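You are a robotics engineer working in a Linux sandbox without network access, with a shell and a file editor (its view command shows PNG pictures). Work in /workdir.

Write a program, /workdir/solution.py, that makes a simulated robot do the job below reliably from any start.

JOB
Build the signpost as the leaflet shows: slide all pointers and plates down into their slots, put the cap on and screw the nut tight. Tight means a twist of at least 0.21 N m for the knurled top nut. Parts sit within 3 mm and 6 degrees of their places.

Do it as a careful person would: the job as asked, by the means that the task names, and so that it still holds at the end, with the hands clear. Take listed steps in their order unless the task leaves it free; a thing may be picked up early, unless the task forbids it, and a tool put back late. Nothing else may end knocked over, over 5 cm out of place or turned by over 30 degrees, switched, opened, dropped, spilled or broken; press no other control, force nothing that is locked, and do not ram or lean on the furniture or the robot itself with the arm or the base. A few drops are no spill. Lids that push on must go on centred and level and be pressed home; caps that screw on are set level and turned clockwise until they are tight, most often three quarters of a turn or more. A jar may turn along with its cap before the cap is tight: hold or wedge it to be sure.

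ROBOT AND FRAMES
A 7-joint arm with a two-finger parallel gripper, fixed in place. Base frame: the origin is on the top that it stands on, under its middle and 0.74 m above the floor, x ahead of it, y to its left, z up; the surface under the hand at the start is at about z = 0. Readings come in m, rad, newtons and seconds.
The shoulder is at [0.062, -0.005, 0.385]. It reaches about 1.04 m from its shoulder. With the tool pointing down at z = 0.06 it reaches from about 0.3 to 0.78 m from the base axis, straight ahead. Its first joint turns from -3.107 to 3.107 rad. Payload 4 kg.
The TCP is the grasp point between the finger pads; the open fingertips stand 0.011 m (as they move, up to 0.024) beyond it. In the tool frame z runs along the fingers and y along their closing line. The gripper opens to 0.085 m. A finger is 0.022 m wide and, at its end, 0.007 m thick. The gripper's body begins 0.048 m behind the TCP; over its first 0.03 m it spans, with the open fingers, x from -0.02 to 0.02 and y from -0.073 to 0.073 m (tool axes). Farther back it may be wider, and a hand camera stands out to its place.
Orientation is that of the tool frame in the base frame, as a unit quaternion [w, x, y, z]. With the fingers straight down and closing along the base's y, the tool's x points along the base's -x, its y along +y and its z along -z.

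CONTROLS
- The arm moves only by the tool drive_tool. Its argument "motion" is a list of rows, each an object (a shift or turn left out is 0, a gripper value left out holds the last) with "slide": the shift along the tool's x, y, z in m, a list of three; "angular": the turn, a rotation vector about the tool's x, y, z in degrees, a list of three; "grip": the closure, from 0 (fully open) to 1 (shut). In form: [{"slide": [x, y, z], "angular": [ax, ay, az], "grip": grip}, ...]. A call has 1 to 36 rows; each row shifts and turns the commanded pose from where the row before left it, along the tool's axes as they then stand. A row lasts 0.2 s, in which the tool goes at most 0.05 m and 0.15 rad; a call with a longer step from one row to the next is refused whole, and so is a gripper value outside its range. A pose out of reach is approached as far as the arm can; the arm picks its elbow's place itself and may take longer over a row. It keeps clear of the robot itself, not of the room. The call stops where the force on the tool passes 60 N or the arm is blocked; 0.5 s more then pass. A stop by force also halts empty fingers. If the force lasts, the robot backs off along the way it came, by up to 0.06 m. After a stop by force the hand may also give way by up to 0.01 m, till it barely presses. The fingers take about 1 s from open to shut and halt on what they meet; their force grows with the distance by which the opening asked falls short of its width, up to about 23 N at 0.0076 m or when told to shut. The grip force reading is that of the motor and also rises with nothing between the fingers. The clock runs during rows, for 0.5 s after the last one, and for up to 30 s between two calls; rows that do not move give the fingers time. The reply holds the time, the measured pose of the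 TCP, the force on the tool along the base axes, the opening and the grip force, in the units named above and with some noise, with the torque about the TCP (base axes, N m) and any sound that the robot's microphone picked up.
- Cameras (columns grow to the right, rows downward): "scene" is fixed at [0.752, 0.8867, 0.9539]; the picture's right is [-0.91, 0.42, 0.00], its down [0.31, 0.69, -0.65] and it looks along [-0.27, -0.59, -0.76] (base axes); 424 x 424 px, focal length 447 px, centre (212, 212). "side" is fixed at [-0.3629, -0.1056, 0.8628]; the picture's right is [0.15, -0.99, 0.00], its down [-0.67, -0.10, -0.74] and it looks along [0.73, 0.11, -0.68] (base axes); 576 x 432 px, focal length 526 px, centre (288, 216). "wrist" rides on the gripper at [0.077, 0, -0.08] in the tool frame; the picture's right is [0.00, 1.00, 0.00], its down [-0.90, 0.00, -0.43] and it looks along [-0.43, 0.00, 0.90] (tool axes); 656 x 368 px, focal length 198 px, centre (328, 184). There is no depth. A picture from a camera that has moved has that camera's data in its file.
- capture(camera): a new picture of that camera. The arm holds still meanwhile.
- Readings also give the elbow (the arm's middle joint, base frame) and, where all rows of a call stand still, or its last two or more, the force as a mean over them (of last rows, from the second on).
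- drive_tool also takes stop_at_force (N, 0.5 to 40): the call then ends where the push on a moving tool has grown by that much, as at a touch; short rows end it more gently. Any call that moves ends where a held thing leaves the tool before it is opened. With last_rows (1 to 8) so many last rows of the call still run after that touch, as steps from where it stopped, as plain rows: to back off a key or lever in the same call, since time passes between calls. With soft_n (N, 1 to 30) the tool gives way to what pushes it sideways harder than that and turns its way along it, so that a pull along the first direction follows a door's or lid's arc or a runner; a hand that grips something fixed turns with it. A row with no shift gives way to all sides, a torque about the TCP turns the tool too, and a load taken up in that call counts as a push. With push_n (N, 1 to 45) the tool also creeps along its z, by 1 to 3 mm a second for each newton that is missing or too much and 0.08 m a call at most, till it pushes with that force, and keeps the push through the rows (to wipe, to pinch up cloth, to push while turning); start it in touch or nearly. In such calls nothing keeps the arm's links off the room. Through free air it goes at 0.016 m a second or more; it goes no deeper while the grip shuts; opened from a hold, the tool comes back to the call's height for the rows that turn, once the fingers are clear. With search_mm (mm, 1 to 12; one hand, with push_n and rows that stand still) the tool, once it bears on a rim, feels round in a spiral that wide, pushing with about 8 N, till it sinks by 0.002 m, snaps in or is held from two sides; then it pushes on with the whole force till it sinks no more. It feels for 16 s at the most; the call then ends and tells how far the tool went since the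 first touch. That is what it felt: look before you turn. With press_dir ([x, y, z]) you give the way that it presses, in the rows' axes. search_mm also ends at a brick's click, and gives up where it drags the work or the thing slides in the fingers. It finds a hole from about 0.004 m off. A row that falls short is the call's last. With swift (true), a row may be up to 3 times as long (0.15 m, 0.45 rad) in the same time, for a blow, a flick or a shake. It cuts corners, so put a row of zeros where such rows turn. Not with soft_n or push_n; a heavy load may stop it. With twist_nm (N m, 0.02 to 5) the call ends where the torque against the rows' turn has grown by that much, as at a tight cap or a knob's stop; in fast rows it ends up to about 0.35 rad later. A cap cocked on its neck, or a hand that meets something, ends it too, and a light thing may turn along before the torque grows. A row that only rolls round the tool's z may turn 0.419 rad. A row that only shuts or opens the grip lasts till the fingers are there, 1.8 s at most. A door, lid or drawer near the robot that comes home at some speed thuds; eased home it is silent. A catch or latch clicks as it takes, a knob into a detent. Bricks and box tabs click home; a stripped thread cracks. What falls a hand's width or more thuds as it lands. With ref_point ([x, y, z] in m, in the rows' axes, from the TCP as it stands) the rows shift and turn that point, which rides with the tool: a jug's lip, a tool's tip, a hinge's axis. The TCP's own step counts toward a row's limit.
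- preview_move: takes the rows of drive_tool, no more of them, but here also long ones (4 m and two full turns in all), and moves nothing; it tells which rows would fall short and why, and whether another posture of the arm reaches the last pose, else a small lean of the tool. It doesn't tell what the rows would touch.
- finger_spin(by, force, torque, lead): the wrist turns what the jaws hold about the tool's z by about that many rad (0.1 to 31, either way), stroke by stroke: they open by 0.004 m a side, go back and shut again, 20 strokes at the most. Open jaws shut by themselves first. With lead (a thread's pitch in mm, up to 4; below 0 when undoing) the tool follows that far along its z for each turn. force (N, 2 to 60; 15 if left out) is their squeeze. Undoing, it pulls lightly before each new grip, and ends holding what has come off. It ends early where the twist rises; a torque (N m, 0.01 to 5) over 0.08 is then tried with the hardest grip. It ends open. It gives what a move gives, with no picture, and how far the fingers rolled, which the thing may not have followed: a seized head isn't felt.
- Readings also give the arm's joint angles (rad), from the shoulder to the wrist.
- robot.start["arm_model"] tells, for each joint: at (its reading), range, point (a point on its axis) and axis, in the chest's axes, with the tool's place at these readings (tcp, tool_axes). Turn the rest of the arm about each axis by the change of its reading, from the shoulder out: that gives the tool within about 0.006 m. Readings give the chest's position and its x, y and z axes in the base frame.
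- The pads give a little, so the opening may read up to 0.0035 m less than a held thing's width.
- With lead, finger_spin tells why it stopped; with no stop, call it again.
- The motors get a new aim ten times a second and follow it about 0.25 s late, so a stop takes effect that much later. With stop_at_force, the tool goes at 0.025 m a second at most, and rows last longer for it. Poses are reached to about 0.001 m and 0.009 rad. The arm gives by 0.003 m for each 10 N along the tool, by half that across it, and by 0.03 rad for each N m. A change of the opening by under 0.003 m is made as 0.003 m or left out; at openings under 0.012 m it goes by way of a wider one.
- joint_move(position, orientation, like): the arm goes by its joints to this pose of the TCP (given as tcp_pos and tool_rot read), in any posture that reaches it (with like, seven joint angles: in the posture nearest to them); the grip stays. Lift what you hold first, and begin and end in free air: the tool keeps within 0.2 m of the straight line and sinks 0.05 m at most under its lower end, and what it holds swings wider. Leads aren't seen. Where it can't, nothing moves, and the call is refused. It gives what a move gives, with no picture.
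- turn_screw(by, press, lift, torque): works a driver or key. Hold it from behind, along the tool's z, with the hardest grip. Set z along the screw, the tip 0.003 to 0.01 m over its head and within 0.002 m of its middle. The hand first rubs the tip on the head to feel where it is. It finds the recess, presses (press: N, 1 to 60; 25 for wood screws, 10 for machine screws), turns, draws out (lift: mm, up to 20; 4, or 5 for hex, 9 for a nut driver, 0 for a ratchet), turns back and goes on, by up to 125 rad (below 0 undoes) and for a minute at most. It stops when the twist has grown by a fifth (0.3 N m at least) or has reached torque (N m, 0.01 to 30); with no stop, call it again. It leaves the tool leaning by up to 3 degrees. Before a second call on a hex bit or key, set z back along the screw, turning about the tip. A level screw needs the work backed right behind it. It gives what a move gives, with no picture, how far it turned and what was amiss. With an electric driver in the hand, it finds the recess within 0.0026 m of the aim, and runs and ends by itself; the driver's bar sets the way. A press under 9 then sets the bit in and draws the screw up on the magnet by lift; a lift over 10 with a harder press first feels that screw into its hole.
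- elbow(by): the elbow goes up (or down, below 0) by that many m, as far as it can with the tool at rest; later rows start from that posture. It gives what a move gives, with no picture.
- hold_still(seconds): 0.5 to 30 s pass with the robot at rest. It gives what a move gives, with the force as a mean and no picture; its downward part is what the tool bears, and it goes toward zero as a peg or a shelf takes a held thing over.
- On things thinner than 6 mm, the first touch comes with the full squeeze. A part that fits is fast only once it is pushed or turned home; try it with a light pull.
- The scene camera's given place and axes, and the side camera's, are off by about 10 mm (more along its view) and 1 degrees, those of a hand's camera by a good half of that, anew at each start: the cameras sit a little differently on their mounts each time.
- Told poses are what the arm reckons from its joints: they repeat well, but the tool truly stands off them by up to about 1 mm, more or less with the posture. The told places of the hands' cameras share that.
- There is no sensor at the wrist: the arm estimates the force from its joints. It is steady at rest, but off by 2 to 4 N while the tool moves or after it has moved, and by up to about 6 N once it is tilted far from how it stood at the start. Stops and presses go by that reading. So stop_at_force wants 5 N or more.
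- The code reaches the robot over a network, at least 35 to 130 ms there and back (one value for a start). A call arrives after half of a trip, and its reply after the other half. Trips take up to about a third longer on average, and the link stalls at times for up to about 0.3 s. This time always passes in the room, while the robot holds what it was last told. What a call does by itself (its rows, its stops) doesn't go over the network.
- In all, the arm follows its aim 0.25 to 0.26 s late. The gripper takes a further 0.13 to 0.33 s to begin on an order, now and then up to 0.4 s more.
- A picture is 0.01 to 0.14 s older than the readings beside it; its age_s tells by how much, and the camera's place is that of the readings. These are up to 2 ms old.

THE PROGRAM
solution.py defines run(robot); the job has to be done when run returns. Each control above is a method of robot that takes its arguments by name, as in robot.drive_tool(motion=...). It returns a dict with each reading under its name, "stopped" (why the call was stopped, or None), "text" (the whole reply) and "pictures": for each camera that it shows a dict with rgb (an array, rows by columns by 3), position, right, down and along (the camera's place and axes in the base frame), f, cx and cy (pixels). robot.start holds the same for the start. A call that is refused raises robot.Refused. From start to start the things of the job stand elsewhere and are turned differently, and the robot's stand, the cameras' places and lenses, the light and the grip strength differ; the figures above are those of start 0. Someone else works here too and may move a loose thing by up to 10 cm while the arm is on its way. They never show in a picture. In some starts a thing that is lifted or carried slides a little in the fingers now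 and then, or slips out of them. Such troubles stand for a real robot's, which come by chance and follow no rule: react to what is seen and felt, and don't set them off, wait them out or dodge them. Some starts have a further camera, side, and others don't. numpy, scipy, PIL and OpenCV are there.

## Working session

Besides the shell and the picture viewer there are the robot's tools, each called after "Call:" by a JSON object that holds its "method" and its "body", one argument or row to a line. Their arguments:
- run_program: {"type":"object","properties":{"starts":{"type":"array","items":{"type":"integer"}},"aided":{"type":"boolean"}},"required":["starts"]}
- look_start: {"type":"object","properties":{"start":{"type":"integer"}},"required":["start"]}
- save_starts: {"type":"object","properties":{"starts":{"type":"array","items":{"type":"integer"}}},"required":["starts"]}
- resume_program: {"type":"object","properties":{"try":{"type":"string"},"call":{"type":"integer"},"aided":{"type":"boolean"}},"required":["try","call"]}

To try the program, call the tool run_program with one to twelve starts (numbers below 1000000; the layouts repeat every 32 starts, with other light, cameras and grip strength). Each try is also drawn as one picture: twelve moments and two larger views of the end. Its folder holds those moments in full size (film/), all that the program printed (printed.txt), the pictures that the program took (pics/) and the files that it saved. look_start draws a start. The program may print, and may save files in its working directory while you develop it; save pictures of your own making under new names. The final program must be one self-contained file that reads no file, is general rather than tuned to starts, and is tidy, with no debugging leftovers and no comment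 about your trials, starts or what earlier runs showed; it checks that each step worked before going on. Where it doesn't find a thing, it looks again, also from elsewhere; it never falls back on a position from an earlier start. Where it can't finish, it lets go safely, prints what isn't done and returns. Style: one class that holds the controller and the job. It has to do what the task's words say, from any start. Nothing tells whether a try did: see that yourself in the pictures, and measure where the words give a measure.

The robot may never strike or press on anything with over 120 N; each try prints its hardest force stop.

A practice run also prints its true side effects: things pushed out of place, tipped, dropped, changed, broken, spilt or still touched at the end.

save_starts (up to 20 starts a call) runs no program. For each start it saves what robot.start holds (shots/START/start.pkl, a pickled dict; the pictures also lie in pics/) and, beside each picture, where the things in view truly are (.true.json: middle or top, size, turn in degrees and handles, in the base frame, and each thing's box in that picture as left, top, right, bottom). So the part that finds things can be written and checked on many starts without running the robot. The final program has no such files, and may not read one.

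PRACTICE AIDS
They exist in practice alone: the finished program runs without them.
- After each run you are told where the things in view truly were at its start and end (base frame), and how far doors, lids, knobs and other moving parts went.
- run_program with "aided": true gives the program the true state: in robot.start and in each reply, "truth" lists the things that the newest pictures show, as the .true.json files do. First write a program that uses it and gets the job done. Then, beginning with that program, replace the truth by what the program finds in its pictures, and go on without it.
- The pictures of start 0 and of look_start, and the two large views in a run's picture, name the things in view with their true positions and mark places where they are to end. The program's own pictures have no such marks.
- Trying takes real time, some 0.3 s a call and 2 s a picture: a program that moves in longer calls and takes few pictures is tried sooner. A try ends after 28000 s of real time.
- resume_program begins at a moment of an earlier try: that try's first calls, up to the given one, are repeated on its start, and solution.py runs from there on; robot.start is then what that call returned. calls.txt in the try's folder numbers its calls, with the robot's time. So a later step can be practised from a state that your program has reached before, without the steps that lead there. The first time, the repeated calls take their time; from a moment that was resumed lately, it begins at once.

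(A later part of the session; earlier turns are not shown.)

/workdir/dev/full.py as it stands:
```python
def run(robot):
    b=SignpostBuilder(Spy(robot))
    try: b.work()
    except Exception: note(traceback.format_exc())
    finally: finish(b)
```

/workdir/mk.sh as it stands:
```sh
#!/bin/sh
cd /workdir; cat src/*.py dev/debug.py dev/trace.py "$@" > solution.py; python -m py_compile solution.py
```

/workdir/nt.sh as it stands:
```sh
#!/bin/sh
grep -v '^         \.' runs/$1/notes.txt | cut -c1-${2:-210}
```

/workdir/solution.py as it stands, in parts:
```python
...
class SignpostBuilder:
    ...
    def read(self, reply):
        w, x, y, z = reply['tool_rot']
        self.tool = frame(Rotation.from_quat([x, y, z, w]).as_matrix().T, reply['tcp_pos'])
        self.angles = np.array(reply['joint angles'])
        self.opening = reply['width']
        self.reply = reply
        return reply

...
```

```bash
cd /workdir && awk -F'[][|]' '$2>860 || /^         \./' runs/066_start170/notes.txt | awk '/locate knurled/{f=1} f' | cut -c1-170 | head -70; echo; ./nt.sh 066_start162 170 | awk -F'[][|]' '$2>320 && $2<640'
```

```text
[ 950|1382] 558 locate knurled top nut d[1 0 0] yaw0 tilt0/0 0.8 
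[ 966|1396] 566  picked (x0 z26 l-0) last [0.72, 1, 0.73]
[ 980|1413] 582  gauge (x0 z26 l-0) w 0.0288 [-0.2 -0.  -0.9  0.   0.1  0. ] d[1 0 2] yaw-0 tilt0/0 m 0.73
[ 994|1430] 597   steps 11 sight [ 0.  -0.1] [ 0.1 -0.1] [ 0.2 -0.1]
         . 585 [-0.1 -0.2  9.5  0.   0.  -0. ] lag[ 0.  -0.  -0.8] F[ 0.7 -0.6 -0.5]
         . 587 [-0.3 -0.1  4.2  0.   0.  -0. ] lag[-0.4  0.  -0. ] F[ 1.1 -1.  -0.1]
         . 589 [-0.2 -0.2  2.   0.   0.  -0. ] lag[-0.5 -0.1 -0.5] F[ 1.2 -0.4 -0.4]
         . 590 [ 0.6 -0.1  0.1  0.   0.  -0.1] lag[ 0.2 -0.  -0.2] F[ 1.7 -0.8  0. ]
         . 591 [ 0.5  0.1 -1.3  0.   0.  -0. ] lag[0.4 0.2 0.3] F[ 2.2 -0.7  0.3]
         . 592 [ 0.1 -0.5 -3.1  0.   0.  -0. ] lag[ 0.2 -0.3 -0.1] F[ 2.1 -1.   0.2]
         . 593 [ 0.3 -0.2 -5.   0.   0.  -0. ] lag[ 0.4 -0.2 -0.2] F[ 1.8 -0.1 -1.4]
         . 594 [ 0.3 -0.2 -5.   0.   0.  -0. ] lag[ 0.5 -0.2  1.7] F[ 1.1 -1.3  3.5]
         . 595 [ 0.3 -0.2 -5.   0.   0.  -0. ] lag[ 0.6 -0.3  1.7] F[ 0.9 -1.5  3.8]
         . 596 [ 0.3 -0.2 -5.   0.   0.  -0. ] lag[ 0.7 -0.3  1.7] F[ 0.5 -1.7  5.9]
         . 597 [ 0.3 -0.2 -5.1  0.   0.  -0. ] lag[ 0.8 -0.4  1.6] F[ 0.7 -1.7  6. ]
[ 998|1433] 600  let go
[1003|1437] 603 height knurled top nut 8 d[ 0  0 -7] yaw0 tilt0/0
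[1080|1503] 610  screw False
[1086|1508] 614 height knurled top nut 4 d[ 0  0 -4] yaw0 tilt0/0
[1092|1513] call 616 POSTURE [ 0.67  0.08  0.    1.88 -0.    1.18  0.12] [ 0.56  0.08 -0.12  1.88  0.01  1.18  0.1 ]
[1160|1572] 621  screw False
[1160|1573] 621   explored 2
[1163|1575] call 622 POSTURE [ 1.47  1.03  2.53  1.43 -0.76  1.75 -2.94] [ 1.58  0.95  2.42  1.44 -0.63  1.64 -3.05]
[1172|1580] 626 height knurled top nut 2 d[ 0  0 -1] yaw0 tilt0/0
[1232|1636] call 631 finger_spin STOPPED the twist at the wrist rose to the torque asked for
[1256|1666] 637  screw False
[1266|1672] 642 height knurled top nut 0.0 d[0 0 0] yaw0 tilt0/0
[1285|1689] call 646 finger_spin STOPPED the twist at the wrist rose to the torque asked for
[1289|1693] call 649 drive_tool STOPPED stopped in row 5: the torque grew by the amount asked; the commanded pose is now the measured one
[1300|1705] 652  screw True
[1305|1709] 655 height knurled top nut 0.0 d[0 0 0] yaw0 tilt0/0
[1305|1709] end 10

[ 334| 657] 138  picked (x42 z19 l10) last [0.4, 1, 0.61]
[ 334| 660] 138   explored 4
[ 341| 667] call 140 joint_move STOPPED the held thing left the tool; the commanded pose is now the measured one
[ 341| 667] 140 SETBACK the arm stopped: the held thing left the tool @ build fit_in over_seat go_to_best travel swing
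[ 343| 687] 141   explored 2
[ 369| 718] 151 locate brown pointer d[ 0  0 -1] yaw0 tilt90/90 0.69 0.67/0.45
[ 394| 751] call 155 drive_tool STOPPED stopped in row 4: the force on the tool changed by as much as was asked; the commanded pose now lies on the row's line, as far alo
[ 399| 757] 157 DRAGGED brown pointer [0.263 0.306 0.007]
[ 399| 757] 157 SETBACK no hold on the brown pointer was in reach @ build fetch pick
[ 422| 818] 162   explored 4
[ 439| 834] 169 locate brown pointer d[-4 -1 -1] yaw-0 tilt91/90 0.75 0.79/0.56
[ 457| 870] 170   explored 3
[ 469| 880] call 175 drive_tool STOPPED stopped in row 7: the force on the tool changed by as much as was asked; the commanded pose now lies on the row's line, as far alo
[ 475| 886] 177 DRAGGED brown pointer [0.345 0.299 0.008]
[ 475| 886] 177 SETBACK no hold on the brown pointer was in reach @ build fetch pick
[ 485| 904] 180   explored 2
[ 490| 911] 183 locate brown pointer d[-1  0  0] yaw-1 tilt90/90 0.73 0.79/0.54
[ 494| 916] 184   explored 5
[ 518| 935] 195  picked (x95 z0 l-0* edge) last [0.31, 1, 0.78]
[ 518| 941] 195   explored 4
[ 545| 978] 209  gauge (x95 z0 l-0* edge) w 0.0548 [ 7.3 -0.   1.   0.   0.4  0.1] d[0 1 0] yaw64 tilt90/90 m 0.76
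[ 551| 985] call 211 drive_tool STOPPED stopped in row 8: the force on the tool changed by as much as was asked; the commanded pose now lies on the row's line, as far alo
[ 554| 988] 213  let go
[ 554| 988] 213  parked
[ 561| 995] 216   explored 2
[ 569|1004] 219 locate brown pointer d[-1  0 -1] yaw57 tilt90/90 0.64 0.56/0.43
[ 587|1020] 228  picked (x160 z19 l70*) last [0.47, 1, 0.69]
[ 604|1049] 238  gauge (x160 z19 l70*) w 0.004 [3.1 0.1 9.4 0.  1.  0.1] d[-1  2  0] yaw0 tilt1/2 m 0.77
[ 610|1056] call 240 drive_tool STOPPED stopped in row 8: the force on the tool changed by as much as was asked; the commanded pose now lies on the row's line, as far alo
[ 612|1059] 242  let go
[ 612|1059] 242  parked
[ 627|1074] 248 locate brown pointer d[-1  1 -1] yaw-0 tilt0/0 0.8 0.80/0.60
```

```bash
cd /workdir && cat src/*.py > solution.py && python -m py_compile solution.py && awk 'length>120' solution.py; grep -n -i -E 'debug|trial|truth|pickle|open\(|todo|start [0-9]' solution.py; python -m pyflakes solution.py 2>&1 | head; cp solution.py tmp/final_067.py; rm -rf src_067; cp -r src src_067; wc solution.py
```

```text
    """How well a pointer at this pose shows its words; -1 if it shows those of the pointer that is like it in colour."""
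python3.13: No module named pyflakes
  2186  15350 121002 solution.py
```

```bash
cd /workdir && sed -i 's/-1 if it shows those of the pointer that is like it in colour/-1 if it shows those of the one that is like it in colour/' src/c_vision.py && cat src/*.py > solution.py && python -m py_compile solution.py && awk 'length>120' solution.py; cp solution.py tmp/final_067.py; rm -rf src_067; cp -r src src_067; python - <<'E'
import ast,re,collections
s=open('/workdir/solution.py').read(); t=ast.parse(s)
names=[n.name for n in ast.walk(t) if isinstance(n,(ast.FunctionDef,ast.ClassDef))]+[x.id for n in t.body if isinstance(n,ast.Assign) for x in n.targets if isinstance(x,ast.Name)]
print('unused:',[n for n in names if len(re.findall(r'\b'+n+r'\b',s))<2])
E
```

```text
unused: ['__init__']
```

Call:
{"method": "run_program", "body": {
  "starts": [203,204,206,207,208,209,210,211,212,213,214,215]
}}

```text
start 203: the program ran to its end; ended at 1252 s after 534 calls; force stops 0; side effects: none; picture: runs/067_start203/film.png
truly, at the start (base frame, m): yellow pointer middle [0.599, 0.129, 0.028], turned -5.0 degrees; pink pointer middle [0.365, 0.123, 0.028], turned -3.0 degrees; brown pointer middle [0.018, 0.348, 0.028], turned 140.0 degrees; blue pointer middle [0.824, 0.329, 0.028], turned -3.0 degrees; red pointer middle [0.746, 0.143, 0.028], turned -81.0 degrees; green pointer middle [0.539, 0.374, 0.034], turned -14.0 degrees; snowflake plate middle [0.386, 0.243, 0.051], turned -113.0 degrees; house name plate middle [0.303, 0.278, 0.051], turned -113.0 degrees; post cap middle [0.611, 0.27, 0.008], turned 113.0 degrees; knurled top nut middle [0.525, 0.215, 0.013], turned -122.0 degrees
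truly, at the end (base frame, m): yellow pointer middle [0.386, 0.34, 0.186], turned 180.0 degrees; pink pointer middle [0.386, 0.34, 0.131], turned 180.0 degrees; brown pointer middle [0.386, 0.34, 0.076], turned 180.0 degrees; blue pointer middle [0.614, 0.34, 0.186], turned 0.0 degrees; red pointer middle [0.614, 0.339, 0.131], turned 0.0 degrees; green pointer middle [0.614, 0.34, 0.076], turned 0.0 degrees; snowflake plate middle [0.5, 0.323, 0.091], turned -90.0 degrees; house name plate middle [0.501, 0.323, 0.174], turned -90.0 degrees; post cap middle [0.501, 0.34, 0.225], turned 180.0 degrees; knurled top nut middle [0.5, 0.34, 0.246], turned -60.0 degrees; plate stand middle [0.345, 0.261, 0.013], turned -23.0 degrees

start 204: the program ran to its end; ended at 1262 s after 605 calls; force stops 0; side effects: none; picture: runs/067_start204/film.png
truly, at the start (base frame, m): yellow pointer middle [0.219, -0.232, 0.04], turned -97.0 degrees; pink pointer middle [0.434, -0.228, 0.028], turned -84.0 degrees; brown pointer middle [0.165, -0.225, 0.04], turned -97.0 degrees; blue pointer middle [0.472, 0.522, 0.005], turned 147.0 degrees; red pointer middle [0.234, 0.281, 0.028], turned -104.0 degrees; green pointer middle [0.486, 0.245, 0.028], turned -18.0 degrees; snowflake plate middle [0.439, 0.078, 0.051], turned 4.0 degrees; house name plate middle [0.446, -0.011, 0.051], turned 4.0 degrees; post cap middle [0.341, 0.023, 0.008], turned 76.0 degrees; knurled top nut middle [0.395, 0.342, 0.013], turned -31.0 degrees
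truly, at the end (base frame, m): yellow pointer middle [0.26, 0.036, 0.186], turned -90.0 degrees; pink pointer middle [0.26, 0.036, 0.131], turned -90.0 degrees; brown pointer middle [0.26, 0.036, 0.076], turned -90.0 degrees; blue pointer middle [0.26, 0.264, 0.186], turned 90.0 degrees; red pointer middle [0.26, 0.264, 0.131], turned 90.0 degrees; green pointer middle [0.26, 0.264, 0.076], turned 90.0 degrees; snowflake plate middle [0.277, 0.15, 0.091], turned 0.0 degrees; house name plate middle [0.277, 0.15, 0.174], turned 0.0 degrees; post cap middle [0.26, 0.15, 0.225], turned 90.0 degrees; knurled top nut middle [0.26, 0.15, 0.246], turned -1.0 degrees; plate stand middle [0.443, 0.033, 0.013], turned 94.0 degrees

start 206: the program ran to its end; ended at 1415 s after 676 calls; force stops 0; side effects: none; picture: runs/067_start206/film.png
truly, at the start (base frame, m): yellow pointer middle [0.277, 0.331, 0.04], turned -175.0 degrees; pink pointer middle [0.413, 0.521, 0.005], turned 7.0 degrees; brown pointer middle [0.4, 0.418, 0.037], turned 8.0 degrees; blue pointer middle [0.607, 0.174, 0.028], turned -129.0 degrees; red pointer middle [0.815, 0.052, 0.011], turned -133.0 degrees; green pointer middle [0.915, 0.395, 0.028], turned -172.0 degrees; snowflake plate middle [0.427, 0.228, 0.051], turned -60.0 degrees; house name plate middle [0.35, 0.182, 0.051], turned -60.0 degrees; post cap middle [0.389, 0.059, 0.008], turned 58.0 degrees; knurled top nut middle [0.643, 0.324, 0.013], turned -34.0 degrees
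truly, at the end (base frame, m): yellow pointer middle [0.436, 0.29, 0.186], turned 180.0 degrees; pink pointer middle [0.436, 0.29, 0.131], turned 180.0 degrees; brown pointer middle [0.436, 0.29, 0.076], turned 180.0 degrees; blue pointer middle [0.664, 0.29, 0.186], turned 0.0 degrees; red pointer middle [0.664, 0.29, 0.131], turned 0.0 degrees; green pointer middle [0.664, 0.29, 0.076], turned 0.0 degrees; snowflake plate middle [0.55, 0.273, 0.091], turned -90.0 degrees; house name plate middle [0.55, 0.273, 0.174], turned -90.0 degrees; post cap middle [0.55, 0.29, 0.225], turned 90.0 degrees; knurled top nut middle [0.55, 0.29, 0.246], turned -1.0 degrees; plate stand middle [0.389, 0.205, 0.013], turned 30.0 degrees

start 207: the program ran to its end; ended at 1159 s after 542 calls; force stops 0; side effects: none; picture: runs/067_start207/film.png
truly, at the start (base frame, m): yellow pointer middle [0.192, -0.267, 0.028], turned 61.0 degrees; pink pointer middle [0.496, -0.004, 0.03], turned -59.0 degrees; brown pointer middle [0.441, 0.175, 0.032], turned 34.0 degrees; blue pointer middle [0.69, 0.122, 0.028], turned -41.0 degrees; red pointer middle [0.811, 0.132, 0.034], turned -29.0 degrees; green pointer middle [0.698, 0.343, 0.038], turned -38.0 degrees; snowflake plate middle [0.358, -0.016, 0.051], turned -26.0 degrees; house name plate middle [0.32, -0.098, 0.051], turned -26.0 degrees; post cap middle [0.584, 0.084, 0.008], turned -132.0 degrees; knurled top nut middle [0.683, -0.019, 0.013], turned -60.0 degrees
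truly, at the end (base frame, m): yellow pointer middle [0.315, 0.019, 0.186], turned -135.0 degrees; pink pointer middle [0.316, 0.018, 0.131], turned -135.0 degrees; brown pointer middle [0.316, 0.018, 0.076], turned -135.0 degrees; blue pointer middle [0.476, 0.18, 0.186], turned 45.0 degrees; red pointer middle [0.476, 0.18, 0.131], turned 45.0 degrees; green pointer middle [0.476, 0.18, 0.076], turned 45.0 degrees; snowflake plate middle [0.408, 0.087, 0.091], turned -45.0 degrees; house name plate middle [0.408, 0.087, 0.174], turned -45.0 degrees; post cap middle [0.397, 0.099, 0.225], turned -135.0 degrees; knurled top nut middle [0.396, 0.099, 0.246], turned -64.0 degrees; plate stand middle [0.339, -0.057, 0.013], turned 65.0 degrees
Setback: the knurled top nut has been moved.

start 208: the program ran to its end; ended at 1547 s after 699 calls; force stops 0; side effects: none; picture: runs/067_start208/film.png
truly, at the start (base frame, m): yellow pointer middle [0.384, 0.47, 0.04], turned 75.0 degrees; pink pointer middle [0.472, 0.341, 0.041], turned 61.0 degrees; brown pointer middle [0.437, 0.455, 0.04], turned 75.0 degrees; blue pointer middle [0.342, 0.042, 0.028], turned 47.0 degrees; red pointer middle [0.147, -0.306, 0.005], turned -59.0 degrees; green pointer middle [0.35, -0.164, 0.018], turned -20.0 degrees; snowflake plate middle [0.183, 0.288, 0.051], turned -171.0 degrees; house name plate middle [0.168, 0.376, 0.051], turned -171.0 degrees; post cap middle [0.409, -0.089, 0.008], turned 132.0 degrees; knurled top nut middle [0.178, 0.108, 0.013], turned -105.0 degrees; plate stand middle [0.175, 0.332, 0.013], turned -81.0 degrees
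truly, at the end (base frame, m): yellow pointer middle [0.34, 0.314, 0.186], turned 90.0 degrees; pink pointer middle [0.34, 0.314, 0.131], turned 90.0 degrees; brown pointer middle [0.34, 0.314, 0.076], turned 90.0 degrees; blue pointer middle [0.34, 0.086, 0.186], turned -90.0 degrees; red pointer middle [0.34, 0.086, 0.131], turned -90.0 degrees; green pointer middle [0.34, 0.086, 0.076], turned -90.0 degrees; snowflake plate middle [0.322, 0.201, 0.091], turned 180.0 degrees; house name plate middle [0.323, 0.2, 0.174], turned 180.0 degrees; post cap middle [0.34, 0.2, 0.225], turned -180.0 degrees; knurled top nut middle [0.34, 0.2, 0.246], turned -35.0 degrees; plate stand middle [0.175, 0.332, 0.013], turned -81.0 degrees; pointer stand middle [0.434, 0.443, 0.014], turned -105.0 degrees

start 209: the program ran to its end; ended at 1284 s after 517 calls; force stops 0; side effects: none; picture: runs/067_start209/film.png
truly, at the start (base frame, m): yellow pointer middle [-0.017, -0.245, 0.028], turned 171.0 degrees; pink pointer middle [0.288, -0.111, 0.04], turned 131.0 degrees; brown pointer middle [0.059, -0.389, 0.028], turned -135.0 degrees; blue pointer middle [0.702, -0.587, 0.019], turned 70.0 degrees; red pointer middle [0.517, -0.742, 0.028], turned -31.0 degrees; green pointer middle [0.415, -0.502, 0.028], turned 135.0 degrees; snowflake plate middle [0.239, -0.434, 0.051], turned -121.0 degrees; house name plate middle [0.162, -0.387, 0.051], turned -121.0 degrees; post cap middle [0.237, -0.319, 0.008], turned 110.0 degrees; knurled top nut middle [0.488, -0.515, 0.013], turned -123.0 degrees
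truly, at the end (base frame, m): yellow pointer middle [-0.017, -0.245, 0.028], turned 171.0 degrees; pink pointer middle [0.301, -0.316, 0.131], turned 135.0 degrees; brown pointer middle [0.302, -0.315, 0.076], turned 135.0 degrees; blue pointer middle [0.68, -0.579, 0.011], turned 50.0 degrees; red pointer middle [0.462, -0.476, 0.131], turned -45.0 degrees; green pointer middle [0.462, -0.477, 0.076], turned -45.0 degrees; snowflake plate middle [0.239, -0.434, 0.051], turned -121.0 degrees; house name plate middle [0.162, -0.387, 0.051], turned -121.0 degrees; post cap middle [0.345, -0.573, 0.008], turned 90.0 degrees; knurled top nut middle [0.559, -0.432, 0.013], turned -110.0 degrees; pointer stand middle [0.604, -0.662, 0.014], turned -45.0 degrees; plate stand middle [0.201, -0.411, 0.013], turned -31.0 degrees; leaflet middle [0.804, -0.379, 0.133], turned -46.0 degrees
Setback: the red pointer would not go in.
Setback: no hold on the blue pointer was in reach.
Setback: no hold on the blue pointer was in reach.
Setback: no hold on the blue pointer was in reach.
Setback: the arm stopped: it fell short.
Setback: the arm stopped: it fell short.
Setback: no hold on the blue pointer was in reach.
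Setback: no hold on the blue pointer was in reach.
Setback: no hold on the blue pointer was in reach.
Setback: no hold on the blue pointer was in reach.
Setback: the arm stopped: it fell short.
Setback: no hold on the blue pointer was in reach.
Setback: no hold on the blue pointer was in reach.
Setback: no hold on the blue pointer was in reach.
Setback: no hold on the blue pointer was in reach.
Setback: no hold on the blue pointer was in reach.
Setback: no hold on the blue pointer was in reach.
Setback: no hold on the blue pointer was in reach.
Setback: no hold on the blue pointer was in reach.
Setback: no hold on the blue pointer was in reach.
Setback: no hold on the blue pointer was in reach.
Not done: blue pointer, yellow pointer, snowflake plate, house name plate, post cap, knurled top nut

start 210: the program ran to its end; ended at 1176 s after 520 calls; force stops 0; side effects: none; picture: runs/067_start210/film.png
truly, at the start (base frame, m): yellow pointer middle [0.506, 0.089, 0.028], turned -13.0 degrees; pink pointer middle [0.053, 0.32, 0.04], turned 10.0 degrees; brown pointer middle [0.066, 0.291, 0.04], turned -170.0 degrees; blue pointer middle [0.42, 0.347, 0.028], turned -164.0 degrees; red pointer middle [0.827, 0.115, 0.028], turned -33.0 degrees; green pointer middle [0.7, 0.361, 0.04], turned 0.0 degrees; snowflake plate middle [0.33, 0.223, 0.051], turned -100.0 degrees; house name plate middle [0.241, 0.239, 0.051], turned -100.0 degrees; post cap middle [0.653, 0.113, 0.008], turned -86.0 degrees; knurled top nut middle [0.271, 0.139, 0.013], turned 116.0 degrees
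truly, at the end (base frame, m): yellow pointer middle [0.336, 0.29, 0.186], turned -180.0 degrees; pink pointer middle [0.336, 0.29, 0.131], turned -180.0 degrees; brown pointer middle [0.336, 0.29, 0.076], turned -180.0 degrees; blue pointer middle [0.564, 0.29, 0.186], turned 0.0 degrees; red pointer middle [0.564, 0.29, 0.131], turned 0.0 degrees; green pointer middle [0.564, 0.29, 0.076], turned 0.0 degrees; snowflake plate middle [0.45, 0.273, 0.091], turned -89.0 degrees; house name plate middle [0.45, 0.273, 0.174], turned -90.0 degrees; post cap middle [0.45, 0.29, 0.225], turned -90.0 degrees; knurled top nut middle [0.45, 0.29, 0.246], turned -49.0 degrees; plate stand middle [0.286, 0.231, 0.013], turned -10.0 degrees; pointer stand middle [0.687, 0.306, 0.014], turned 0.0 degrees

start 211: the program ran to its end; ended at 1818 s after 810 calls; force stops 0; side effects: none; picture: runs/067_start211/film.png
truly, at the start (base frame, m): yellow pointer middle [0.615, 0.17, 0.028], turned 62.0 degrees; pink pointer middle [0.379, -0.039, 0.028], turned -87.0 degrees; brown pointer middle [0.483, 0.218, 0.01], turned -143.0 degrees; blue pointer middle [0.879, 0.348, 0.033], turned -54.0 degrees; red pointer middle [0.578, 0.562, 0.028], turned -126.0 degrees; green pointer middle [0.917, 0.5, 0.028], turned 61.0 degrees; snowflake plate middle [0.483, 0.162, 0.051], turned -52.0 degrees; house name plate middle [0.412, 0.106, 0.051], turned -52.0 degrees; post cap middle [0.636, 0.397, 0.008], turned -48.0 degrees; knurled top nut middle [0.585, 0.45, 0.013], turned 74.0 degrees
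truly, at the end (base frame, m): yellow pointer middle [0.386, 0.23, 0.186], turned -135.0 degrees; pink pointer middle [0.386, 0.231, 0.131], turned -135.0 degrees; brown pointer middle [0.386, 0.23, 0.076], turned -135.0 degrees; blue pointer middle [0.547, 0.391, 0.186], turned 45.0 degrees; red pointer middle [0.547, 0.392, 0.131], turned 45.0 degrees; green pointer middle [0.547, 0.392, 0.076], turned 45.0 degrees; snowflake plate middle [0.479, 0.299, 0.091], turned -45.0 degrees; house name plate middle [0.479, 0.299, 0.174], turned -45.0 degrees; post cap middle [0.466, 0.311, 0.225], turned -45.0 degrees; knurled top nut middle [0.467, 0.311, 0.246], turned 34.0 degrees; plate stand middle [0.447, 0.134, 0.013], turned 38.0 degrees
Setback: no hold on the brown pointer was in reach.
Setback: the red pointer is not in the hand.
Setback: the arm stopped: the held thing left the tool; the commanded pose is now the measured one.
Setback: the arm stopped: the held thing left the tool; the commanded pose is now the measured one.
Setback: the arm stopped: stopped in row 4: the held thing left the tool; the commanded pose is now the measured one.

start 212: the program ran to its end; ended at 1378 s after 621 calls; force stops 0; side effects: none; picture: runs/067_start212/film.png
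truly, at the start (base frame, m): yellow pointer middle [0.119, 0.31, 0.019], turned 11.0 degrees; pink pointer middle [0.323, 0.127, 0.028], turned -15.0 degrees; brown pointer middle [0.606, 0.344, 0.031], turned 24.0 degrees; blue pointer middle [0.615, 0.256, 0.028], turned 174.0 degrees; red pointer middle [0.864, 0.232, 0.037], turned -69.0 degrees; green pointer middle [0.481, 0.18, 0.028], turned -83.0 degrees; snowflake plate middle [0.365, 0.217, 0.051], turned -98.0 degrees; house name plate middle [0.276, 0.23, 0.051], turned -98.0 degrees; post cap middle [0.585, 0.173, 0.008], turned -87.0 degrees; knurled top nut middle [0.491, 0.44, 0.013], turned -66.0 degrees
truly, at the end (base frame, m): yellow pointer middle [0.386, 0.339, 0.186], turned 180.0 degrees; pink pointer middle [0.386, 0.34, 0.131], turned 180.0 degrees; brown pointer middle [0.386, 0.34, 0.076], turned 180.0 degrees; blue pointer middle [0.614, 0.339, 0.186], turned 0.0 degrees; red pointer middle [0.614, 0.34, 0.131], turned 0.0 degrees; green pointer middle [0.614, 0.34, 0.076], turned 0.0 degrees; snowflake plate middle [0.5, 0.323, 0.091], turned -90.0 degrees; house name plate middle [0.5, 0.323, 0.174], turned -90.0 degrees; post cap middle [0.501, 0.34, 0.225], turned -90.0 degrees; knurled top nut middle [0.5, 0.34, 0.246], turned -54.0 degrees; plate stand middle [0.32, 0.223, 0.013], turned -8.0 degrees; leaflet middle [0.766, 0.56, 0.133], turned 6.0 degrees

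start 213: the program ran to its end; ended at 1384 s after 613 calls; force stops 0; side effects: none; picture: runs/067_start213/film.png
truly, at the start (base frame, m): yellow pointer middle [0.68, 0.404, 0.028], turned 33.0 degrees; pink pointer middle [0.635, 0.109, 0.028], turned 69.0 degrees; brown pointer middle [0.798, 0.304, 0.04], turned 27.0 degrees; blue pointer middle [0.211, -0.056, 0.028], turned 67.0 degrees; red pointer middle [0.37, 0.147, 0.028], turned 129.0 degrees; green pointer middle [0.298, -0.217, 0.04], turned -145.0 degrees; snowflake plate middle [0.44, 0.215, 0.051], turned 138.0 degrees; house name plate middle [0.499, 0.282, 0.051], turned 138.0 degrees; post cap middle [0.436, -0.035, 0.008], turned -10.0 degrees; knurled top nut middle [0.342, 0.076, 0.013], turned -122.0 degrees; leaflet middle [0.519, -0.361, 0.133], turned -128.0 degrees; pointer stand middle [0.333, -0.214, 0.014], turned -141.0 degrees
truly, at the end (base frame, m): yellow pointer middle [0.604, 0.123, 0.186], turned 45.0 degrees; pink pointer middle [0.604, 0.123, 0.131], turned 45.0 degrees; brown pointer middle [0.604, 0.123, 0.076], turned 45.0 degrees; blue pointer middle [0.443, -0.038, 0.186], turned -135.0 degrees; red pointer middle [0.443, -0.038, 0.131], turned -135.0 degrees; green pointer middle [0.443, -0.038, 0.076], turned -135.0 degrees; snowflake plate middle [0.511, 0.054, 0.091], turned 136.0 degrees; house name plate middle [0.511, 0.055, 0.174], turned 135.0 degrees; post cap middle [0.523, 0.042, 0.225], turned -45.0 degrees; knurled top nut middle [0.523, 0.042, 0.246], turned -162.0 degrees; plate stand middle [0.47, 0.248, 0.013], turned -132.0 degrees; pointer stand middle [0.333, -0.214, 0.014], turned -141.0 degrees; leaflet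 middle [0.519, -0.361, 0.133], turned -128.0 degrees

start 214: the program ran to its end; ended at 1191 s after 552 calls; force stops 0; side effects: none; picture: runs/067_start214/film.png
truly, at the start (base frame, m): yellow pointer middle [0.402, 0.017, 0.028], turned -126.0 degrees; pink pointer middle [0.215, 0.031, 0.04], turned -83.0 degrees; brown pointer middle [0.298, 0.299, 0.028], turned 71.0 degrees; blue pointer middle [0.137, 0.725, 0.028], turned 82.0 degrees; red pointer middle [0.342, 0.603, 0.028], turned -5.0 degrees; green pointer middle [0.428, 0.808, 0.028], turned 74.0 degrees; snowflake plate middle [0.383, 0.317, 0.051], turned 4.0 degrees; house name plate middle [0.388, 0.228, 0.051], turned 4.0 degrees; post cap middle [0.395, 0.44, 0.008], turned -153.0 degrees; knurled top nut middle [0.487, 0.31, 0.013], turned -128.0 degrees; plate stand middle [0.386, 0.273, 0.013], turned 94.0 degrees
truly, at the end (base frame, m): yellow pointer middle [0.26, 0.286, 0.186], turned -90.0 degrees; pink pointer middle [0.26, 0.286, 0.131], turned -90.0 degrees; brown pointer middle [0.26, 0.286, 0.076], turned -90.0 degrees; blue pointer middle [0.26, 0.514, 0.186], turned 90.0 degrees; red pointer middle [0.26, 0.514, 0.131], turned 90.0 degrees; green pointer middle [0.26, 0.514, 0.076], turned 90.0 degrees; snowflake plate middle [0.277, 0.4, 0.091], turned 0.0 degrees; house name plate middle [0.277, 0.4, 0.174], turned 0.0 degrees; post cap middle [0.26, 0.4, 0.225], turned -180.0 degrees; knurled top nut middle [0.26, 0.4, 0.246], turned -92.0 degrees; plate stand middle [0.386, 0.273, 0.013], turned 94.0 degrees

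start 215: the program ran to its end; ended at 1264 s after 592 calls; force stops 0; side effects: none; picture: runs/067_start215/film.png
truly, at the start (base frame, m): yellow pointer middle [0.372, 0.147, 0.028], turned 127.0 degrees; pink pointer middle [0.211, -0.058, 0.028], turned -137.0 degrees; brown pointer middle [0.23, -0.3, 0.04], turned -74.0 degrees; blue pointer middle [0.278, 0.518, 0.04], turned -85.0 degrees; red pointer middle [0.097, 0.439, 0.028], turned 79.0 degrees; green pointer middle [0.235, 0.136, 0.034], turned 116.0 degrees; snowflake plate middle [0.33, 0.01, 0.051], turned 0.0 degrees; house name plate middle [0.33, -0.08, 0.051], turned 0.0 degrees; post cap middle [0.42, -0.039, 0.008], turned 3.0 degrees; knurled top nut middle [0.132, 0.238, 0.013], turned 35.0 degrees
truly, at the end (base frame, m): yellow pointer middle [0.21, -0.014, 0.186], turned -90.0 degrees; pink pointer middle [0.21, -0.014, 0.131], turned -90.0 degrees; brown pointer middle [0.21, -0.014, 0.076], turned -90.0 degrees; blue pointer middle [0.211, 0.214, 0.186], turned 90.0 degrees; red pointer middle [0.21, 0.214, 0.131], turned 90.0 degrees; green pointer middle [0.21, 0.214, 0.076], turned 90.0 degrees; snowflake plate middle [0.227, 0.1, 0.091], turned 0.0 degrees; house name plate middle [0.227, 0.1, 0.174], turned 0.0 degrees; post cap middle [0.21, 0.1, 0.225], turned 0.0 degrees; knurled top nut middle [0.21, 0.1, 0.246], turned 39.0 degrees; plate stand middle [0.33, -0.035, 0.013], turned 90.0 degrees
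```

View /workdir/runs/067_start209/film.png

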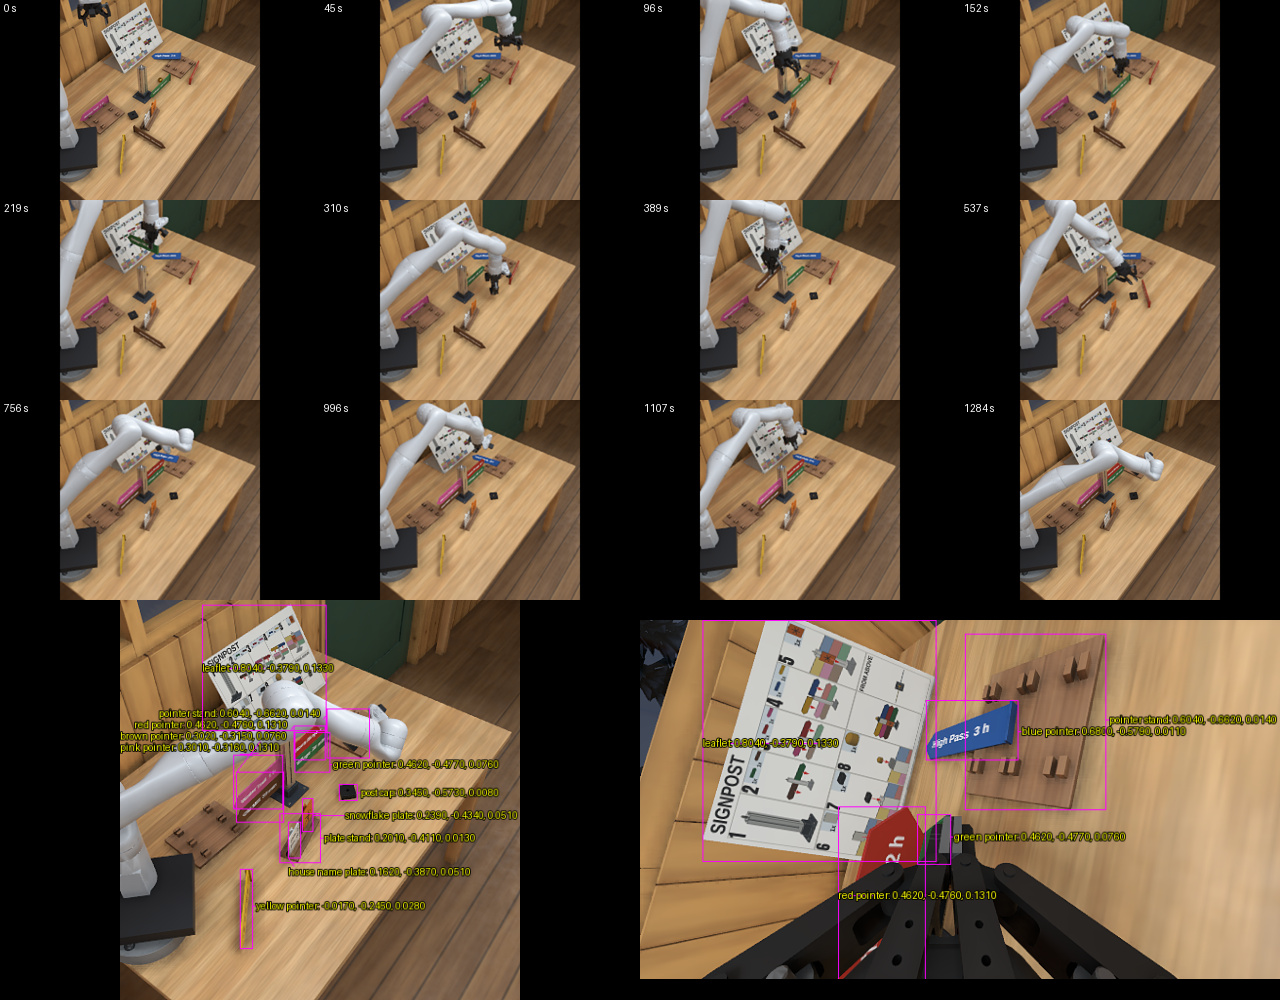

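```bash
cd /workdir; ls -d runs/*_start{17,49,81,113,145,177,209} 2>/dev/null; for d in runs/*_start{17,49,113}; do echo == $d; [ -f $d/notes.txt ] && grep -E 'blue p|DRAG|end ' $d/notes.txt | cut -c1-150 | tail -12; done; wc -l runs/067_start209/calls.txt; ./mk.sh dev/full.py
```

```text
runs/008_start17
runs/022_start17
runs/030_start49
runs/052_start113
runs/067_start209
== runs/008_start17
== runs/022_start17
[ 409| 630] 220 locate blue pointer d[0 0 0] yaw-0 tilt81/81 0.83 0.148
[ 449| 688] 244 locate blue pointer d[ 0  0 -1] yaw-0 tilt90/90 0.85 0.186
[ 501| 761] 268 locate blue pointer d[ 0  0 -1] yaw89 tilt90/90 0.77 0.257
[ 554| 836] 293 locate blue pointer d[-1  0 -1] yaw0 tilt1/0 0.67 0.236
[ 609| 909] 327 height blue pointer -1 d[0 0 2] yaw-0 tilt0/1
[1167|1642] end 10
== runs/030_start49
[1010|1656] 546 locate blue pointer d[-2 -1 -2] yaw-0 tilt81/81 0.79 0.70/0.49
[1060|1721] 567 locate blue pointer d[-1  0 -1] yaw-0 tilt89/90 0.81 0.71/0.49
[1098|1768] 586 locate blue pointer d[-1  0  0] yaw-0 tilt78/79 0.81 0.73/0.50
[1144|1827] 612 locate blue pointer d[1 1 0] yaw-45 tilt90/90 0.84 0.71/0.49
[1194|1888] 639 locate blue pointer d[-3  0  0] yaw-1 tilt1/0 0.68 0.73/0.54
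[1235|1938] 671 height blue pointer 1 d[-1 -1  2] yaw-1 tilt0/1
[1769|2581] end 10
== runs/052_start113
[ 544| 989] 281 locate blue pointer d[-1 -1 -1] yaw-0 tilt82/81 0.8 0.73/0.51
[ 588|1050] 306 locate blue pointer d[-1  0 -2] yaw-1 tilt91/90 0.83 0.75/0.51
[ 642|1117] 334 locate blue pointer d[ 0  0 -1] yaw8 tilt90/90 0.82 0.77/0.53
[ 697|1183] 361 locate blue pointer d[0 0 0] yaw-0 tilt0/0 0.77 0.74/0.54
[ 748|1248] 397 height blue pointer -2 d[-1  0  2] yaw-0 tilt0/1
[1269|1911] end 10
517 runs/067_start209/calls.txt
```

Call:
{"method": "run_program", "body": {
  "starts": [209,241],
  "aided": true
}}

```text
start 209: the program ran to its end; ended at 1095 s after 404 calls; force stops 0; side effects: none; picture: runs/068_start209/film.png
truly, at the start (base frame, m): yellow pointer middle [-0.017, -0.245, 0.028], turned 171.0 degrees; pink pointer middle [0.288, -0.111, 0.04], turned 131.0 degrees; brown pointer middle [0.059, -0.389, 0.028], turned -135.0 degrees; blue pointer middle [0.702, -0.587, 0.019], turned 70.0 degrees; red pointer middle [0.517, -0.742, 0.028], turned -31.0 degrees; green pointer middle [0.415, -0.502, 0.028], turned 135.0 degrees; snowflake plate middle [0.239, -0.434, 0.051], turned -121.0 degrees; house name plate middle [0.162, -0.387, 0.051], turned -121.0 degrees; post cap middle [0.237, -0.319, 0.008], turned 110.0 degrees; knurled top nut middle [0.488, -0.515, 0.013], turned -123.0 degrees
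truly, at the end (base frame, m): yellow pointer middle [-0.017, -0.245, 0.028], turned 171.0 degrees; pink pointer middle [0.301, -0.316, 0.131], turned 135.0 degrees; brown pointer middle [0.301, -0.316, 0.076], turned 135.0 degrees; blue pointer middle [0.683, -0.569, 0.011], turned 56.0 degrees; red pointer middle [0.462, -0.477, 0.131], turned -45.0 degrees; green pointer middle [0.463, -0.476, 0.076], turned -45.0 degrees; snowflake plate middle [0.239, -0.434, 0.051], turned -121.0 degrees; house name plate middle [0.162, -0.387, 0.051], turned -121.0 degrees; post cap middle [0.463, -0.236, 0.008], turned -125.0 degrees; knurled top nut middle [0.559, -0.433, 0.013], turned -157.0 degrees; leaflet middle [0.804, -0.379, 0.133], turned -46.0 degrees; pointer stand middle [0.605, -0.661, 0.014], turned -45.0 degrees
Setback: the arm stopped: stopped in row 6: the held thing left the tool; the commanded pose is now the measured one.
Setback: the arm stopped: the held thing left the tool; the commanded pose is now the measured one.
Setback: the arm stopped: it fell short.
Setback: the arm stopped: it fell short.
Setback: no hold on the blue pointer was in reach.
Setback: no hold on the blue pointer was in reach.
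Setback: no hold on the blue pointer was in reach.
Setback: no hold on the blue pointer was in reach.
Setback: no hold on the blue pointer was in reach.
Setback: no hold on the blue pointer was in reach.
Setback: no hold on the blue pointer was in reach.
Setback: no hold on the blue pointer was in reach.
Setback: no hold on the blue pointer was in reach.
Setback: no hold on the blue pointer was in reach.
Setback: no hold on the blue pointer was in reach.
Setback: no hold on the blue pointer was in reach.
Setback: no hold on the blue pointer was in reach.
Setback: no hold on the blue pointer was in reach.
Setback: no hold on the blue pointer was in reach.
Setback: no hold on the blue pointer was in reach.
Setback: no hold on the blue pointer was in reach.
Setback: no hold on the blue pointer was in reach.
Not done: blue pointer, yellow pointer, snowflake plate, house name plate, post cap, knurled top nut

start 241: the program ran to its end; ended at 1197 s after 432 calls; force stops 0; side effects: none; picture: runs/068_start241/film.png
truly, at the start (base frame, m): yellow pointer middle [-0.017, -0.245, 0.028], turned 171.0 degrees; pink pointer middle [0.288, -0.111, 0.04], turned 131.0 degrees; brown pointer middle [0.059, -0.389, 0.028], turned -135.0 degrees; blue pointer middle [0.702, -0.587, 0.019], turned 70.0 degrees; red pointer middle [0.517, -0.742, 0.028], turned -31.0 degrees; green pointer middle [0.415, -0.502, 0.028], turned 135.0 degrees; snowflake plate middle [0.239, -0.434, 0.051], turned -121.0 degrees; house name plate middle [0.162, -0.387, 0.051], turned -121.0 degrees; post cap middle [0.237, -0.319, 0.008], turned 110.0 degrees; knurled top nut middle [0.488, -0.515, 0.013], turned -123.0 degrees; plate stand middle [0.201, -0.411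, 0.013], turned -31.0 degrees
truly, at the end (base frame, m): yellow pointer middle [-0.017, -0.245, 0.028], turned 171.0 degrees; pink pointer middle [0.301, -0.315, 0.131], turned 135.0 degrees; brown pointer middle [0.301, -0.316, 0.076], turned 135.0 degrees; blue pointer middle [0.682, -0.561, 0.011], turned 54.0 degrees; red pointer middle [0.463, -0.476, 0.131], turned -45.0 degrees; green pointer middle [0.463, -0.476, 0.076], turned -45.0 degrees; snowflake plate middle [0.239, -0.434, 0.051], turned -121.0 degrees; house name plate middle [0.162, -0.387, 0.051], turned -121.0 degrees; post cap middle [0.453, -0.255, 0.008], turned 60.0 degrees; knurled top nut middle [0.559, -0.431, 0.013], turned -129.0 degrees; leaflet middle [0.804, -0.379, 0.133], turned -46.0 degrees; pointer stand middle [0.605, -0.661, 0.014], turned -45.0 degrees
Setback: no hold on the blue pointer was in reach.
Setback: no hold on the blue pointer was in reach.
Setback: the arm stopped: it fell short.
Setback: the arm stopped: it fell short.
Setback: the arm stopped: it fell short.
Setback: no hold on the blue pointer was in reach.
Setback: no hold on the blue pointer was in reach.
Setback: no hold on the blue pointer was in reach.
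Setback: no hold on the blue pointer was in reach.
Setback: no hold on the blue pointer was in reach.
Setback: no hold on the blue pointer was in reach.
Setback: no hold on the blue pointer was in reach.
Setback: no hold on the blue pointer was in reach.
Setback: no hold on the blue pointer was in reach.
Setback: no hold on the blue pointer was in reach.
Setback: no hold on the blue pointer was in reach.
Setback: no hold on the blue pointer was in reach.
Setback: no hold on the blue pointer was in reach.
Setback: no hold on the blue pointer was in reach.
Setback: no hold on the blue pointer was in reach.
Not done: blue pointer, yellow pointer, snowflake plate, house name plate, post cap, knurled top nut
```

```bash
cd /workdir && cp tmp/final_067.py solution.py; ./nt.sh 068_start241 190 | grep -v -E 'gauge|steps|let go|explored' | head -70; echo; ./nt.sh 052_start113 170 | awk -F'[][|]' '$2>480 && $2<660'
```

```text
[  30|  32] 12 post [ 0.3814 -0.3957] -45.1 lens [-1.8  6.6 -1.1 -0.4 -0.4 -0.3]
[  50|  98] 22 survey | house 0.35 d[0 1 1] yaw-0 tilt0/0
[ 101| 127] 32 post [ 0.3814 -0.3957] -45.0 lens [-1.9  6.8 -0.9 -0.4 -0.3 -0.4]
[ 110| 135] 37 locate house name plate d[0 0 0] yaw-0 tilt0/0 0.56 
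[ 110| 141] 37 in the way of green pointer : knurled top nut
[ 132| 156] 44 locate knurled top nut d[0 0 0] yaw-0 tilt0/0 0.76 
[ 148| 167] 52  picked (x0 z26 l-0) last [0.75, 1, 0.71]
[ 166| 190] 64  parked
[ 184| 209] 70 locate green pointer d[-1  0  0] yaw0 tilt0/0 0.81 0.67/0.52
[ 199| 221] 77  picked (x42 z19 l-0) last [0.83, 1, 0.77]
[ 238| 264] 105 height green pointer -1 d[-1  0  2] yaw-0 tilt0/1
[ 238| 269] 105 in the way of brown pointer : post cap
[ 256| 281] 112 locate post cap d[0 0 0] yaw-0 tilt1/0 0.89 
[ 276| 296] 122  picked (x0 z25 l-0) last [0.89, 1, 0.84]
[ 296| 326] call 134 drive_tool STOPPED stopped in row 8: the force on the tool changed by as much as was asked; the commanded pose now lies on the row's line, as far along as the tool got
[ 299| 328] 136  parked
[ 316| 346] 142 locate brown pointer d[ 0  1 -1] yaw-0 tilt0/0 0.8 0.82/0.59
[ 340| 361] 150  picked (x55 z19 l30) last [0.54, 1, 0.84]
[ 384| 404] 182 height brown pointer -1 d[0 1 2] yaw-0 tilt0/1
[ 401| 422] 188 locate red pointer d[-1  0 -1] yaw0 tilt0/0 0.81 0.77/0.56
[ 422| 435] 196  picked (x55 z19 l-30) last [0.83, 1, 0.8]
[ 453| 467] 222 height red pointer -1 d[-1  0  2] yaw-0 tilt0/1
[ 470| 486] 229 locate pink pointer d[0 0 0] yaw1 tilt1/0 0.7 0.76/0.40
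[ 487| 499] 237  picked (x42 z25 l-0) last [0.76, 1, 0.64]
[ 521| 533] 265 height pink pointer -1 d[0 0 2] yaw-0 tilt0/1
[ 538| 553] 271 locate blue pointer d[ 0 -1 -2] yaw0 tilt80/81 0.76 0.67/0.48
[ 556| 571] call 275 drive_tool STOPPED stopped in row 15: the force on the tool changed by as much as was asked; the commanded pose now lies on the row's line, as far along as the tool got
[ 559| 574] 277 DRAGGED blue pointer [ 0.662 -0.654  0.032]
[ 559| 574] 277 SETBACK no hold on the blue pointer was in reach @ build fetch pick
[ 573| 594] 282 locate blue pointer d[-1  0  0] yaw0 tilt83/82 0.85 0.71/0.48
[ 589| 609] call 286 drive_tool STOPPED stopped in row 11: the force on the tool changed by as much as was asked; the commanded pose now lies on the row's line, as far along as the tool got
[ 592| 612] 288 DRAGGED blue pointer [ 0.641 -0.643  0.032]
[ 592| 612] 288 SETBACK no hold on the blue pointer was in reach @ build fetch pick
[ 611| 636] 294 locate blue pointer d[ 0 -1  0] yaw0 tilt75/75 0.82 0.73/0.51
[ 634| 656] call 300 drive_tool STOPPED stopped in row 10: the force on the tool changed by as much as was asked; the commanded pose now lies on the row's line, as far along as the tool got
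[ 637| 659] 302 SETBACK the arm stopped: it fell short @ build fetch pick drag move
[ 652| 680] 307 locate blue pointer d[0 0 1] yaw1 tilt72/75 0.8 0.67/0.48
[ 666| 694] call 311 drive_tool STOPPED stopped in row 13: the force on the tool changed by as much as was asked; the commanded pose now lies on the row's line, as far along as the tool got
[ 669| 697] 313 SETBACK the arm stopped: it fell short @ build fetch pick drag move
[ 688| 718] 320 locate blue pointer d[ 0  0 -1] yaw-0 tilt90/90 0.83 0.67/0.52
[ 709| 738] call 326 drive_tool STOPPED stopped in row 8: the force on the tool changed by as much as was asked; the commanded pose now lies on the row's line, as far along as the tool got
[ 712| 742] 328 SETBACK the arm stopped: it fell short @ build fetch pick drag move
[ 729| 767] 333 locate blue pointer d[-1  0 -1] yaw-0 tilt91/91 0.82 0.70/0.48
[ 746| 785] call 337 drive_tool STOPPED stopped in row 8: the force on the tool changed by as much as was asked; the commanded pose now lies on the row's line, as far along as the tool got
[ 749| 788] 339 DRAGGED blue pointer [ 0.621 -0.637  0.017]
[ 749| 788] 339 SETBACK no hold on the blue pointer was in reach @ build fetch pick
[ 768| 813] 344 locate blue pointer d[-2  0 -1] yaw0 tilt91/90 0.84 0.72/0.48
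[ 768| 820] 344 SETBACK no hold on the blue pointer was in reach @ build fetch pick
[ 797| 854] 349 locate blue pointer d[-1  0 -1] yaw0 tilt91/90 0.83 0.69/0.48
[ 797| 860] 349 SETBACK no hold on the blue pointer was in reach @ build fetch pick
[ 825| 893] 354 locate blue pointer d[-1  0 -1] yaw-0 tilt91/90 0.82 0.69/0.48
[ 825| 900] 354 SETBACK no hold on the blue pointer was in reach @ build fetch pick
[ 856| 934] 361 locate blue pointer d[-1  0  0] yaw-0 tilt91/90 0.83 0.70/0.49
[ 856| 938] 361 SETBACK no hold on the blue pointer was in reach @ build fetch pick
[ 886| 971] 367 locate blue pointer d[-1  0  0] yaw-0 tilt91/90 0.84 0.70/0.49
[ 886| 974] 367 SETBACK no hold on the blue pointer was in reach @ build fetch pick
[ 913|1003] 373 locate blue pointer d[-1  0 -1] yaw0 tilt91/90 0.82 0.67/0.51
[ 913|1010] 373 SETBACK no hold on the blue pointer was in reach @ build fetch pick
[ 945|1046] 379 locate blue pointer d[-1  0 -1] yaw-0 tilt91/90 0.83 0.72/0.48
[ 945|1053] 379 SETBACK no hold on the blue pointer was in reach @ build fetch pick
[ 974|1089] 384 locate blue pointer d[-1  0 -1] yaw0 tilt90/90 0.83 0.67/0.48
[ 974|1095] 384 SETBACK no hold on the blue pointer was in reach @ build fetch pick
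[1003|1129] 391 locate blue pointer d[-1  0 -1] yaw-0 tilt91/90 0.83 0.67/0.48
[1003|1134] 391 SETBACK no hold on the blue pointer was in reach @ build fetch pick
[1034|1170] 399 locate blue pointer d[-1  1  0] yaw0 tilt91/90 0.81 0.75/0.50
[1034|1177] 399 SETBACK no hold on the blue pointer was in reach @ build fetch pick
[1071|1216] 407 locate blue pointer d[-1  1  0] yaw-0 tilt90/90 0.83 0.69/0.49
[1071|1224] 407 SETBACK no hold on the blue pointer was in reach @ build fetch pick
[1110|1265] 414 locate blue pointer d[-1  0  0] yaw0 tilt91/90 0.83 0.72/0.53
[1110|1271] 414 SETBACK no hold on the blue pointer was in reach @ build fetch pick

[ 485| 903] 240 locate pink pointer d[ 0 -1  0] yaw0 tilt0/0 0.73 0.75/0.40
[ 501| 920] 248  picked (x42 z25 l-0) last [0.79, 1, 0.7]
[ 512| 938] 257  gauge (x42 z25 l-0) w 0.004 [-0.1  0.2  1.   0.  -0.6  0.1] d[-1  0  0] yaw-0 tilt1/0 m 0.64
[ 520| 951] 269   steps 8 sight [0.1 0.2] [0.3 0.3] [0.2 0.3]
[ 528| 960] 272  let go
[ 532| 965] 275 height pink pointer -2 d[0 0 2] yaw-0 tilt0/1
[ 544| 989] 281 locate blue pointer d[-1 -1 -1] yaw-0 tilt82/81 0.8 0.73/0.51
[ 559|1005] 288  picked (x2 z0 l0* T) last [0.82, 1, 0.79]
[ 572|1028] 297  gauge (x2 z0 l0* T) w 0.0044 [ 0.2  0.   0.  -0.  -0.1 -0. ] d[-5  8 23] yaw3 tilt90/89 m 0.1
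[ 578|1037] call 300 drive_tool STOPPED stopped in row 8: the force on the tool changed by as much as was asked; the commanded pose now lies on the row's line, as far alo
[ 581|1039] 302  let go
[ 581|1039] 302  parked
[ 588|1050] 306 locate blue pointer d[-1  0 -2] yaw-1 tilt91/90 0.83 0.75/0.51
[ 607|1067] 314  picked (x95 z0 l-0* edge) last [0.86, 1, 0.88]
[ 621|1092] 323  gauge (x95 z0 l-0* edge) w 0.0548 [-0.8 -0.1  1.5 -0.1 -0.1 -0. ] d[ 0  0 -2] yaw-40 tilt90/90 m 0.84
[ 629|1102] 328  let go
[ 629|1102] 328  parked
[ 642|1117] 334 locate blue pointer d[ 0  0 -1] yaw8 tilt90/90 0.82 0.77/0.53
[ 658|1132] 342  picked (x32 z19 l40) last [0.82, 2, None]
```

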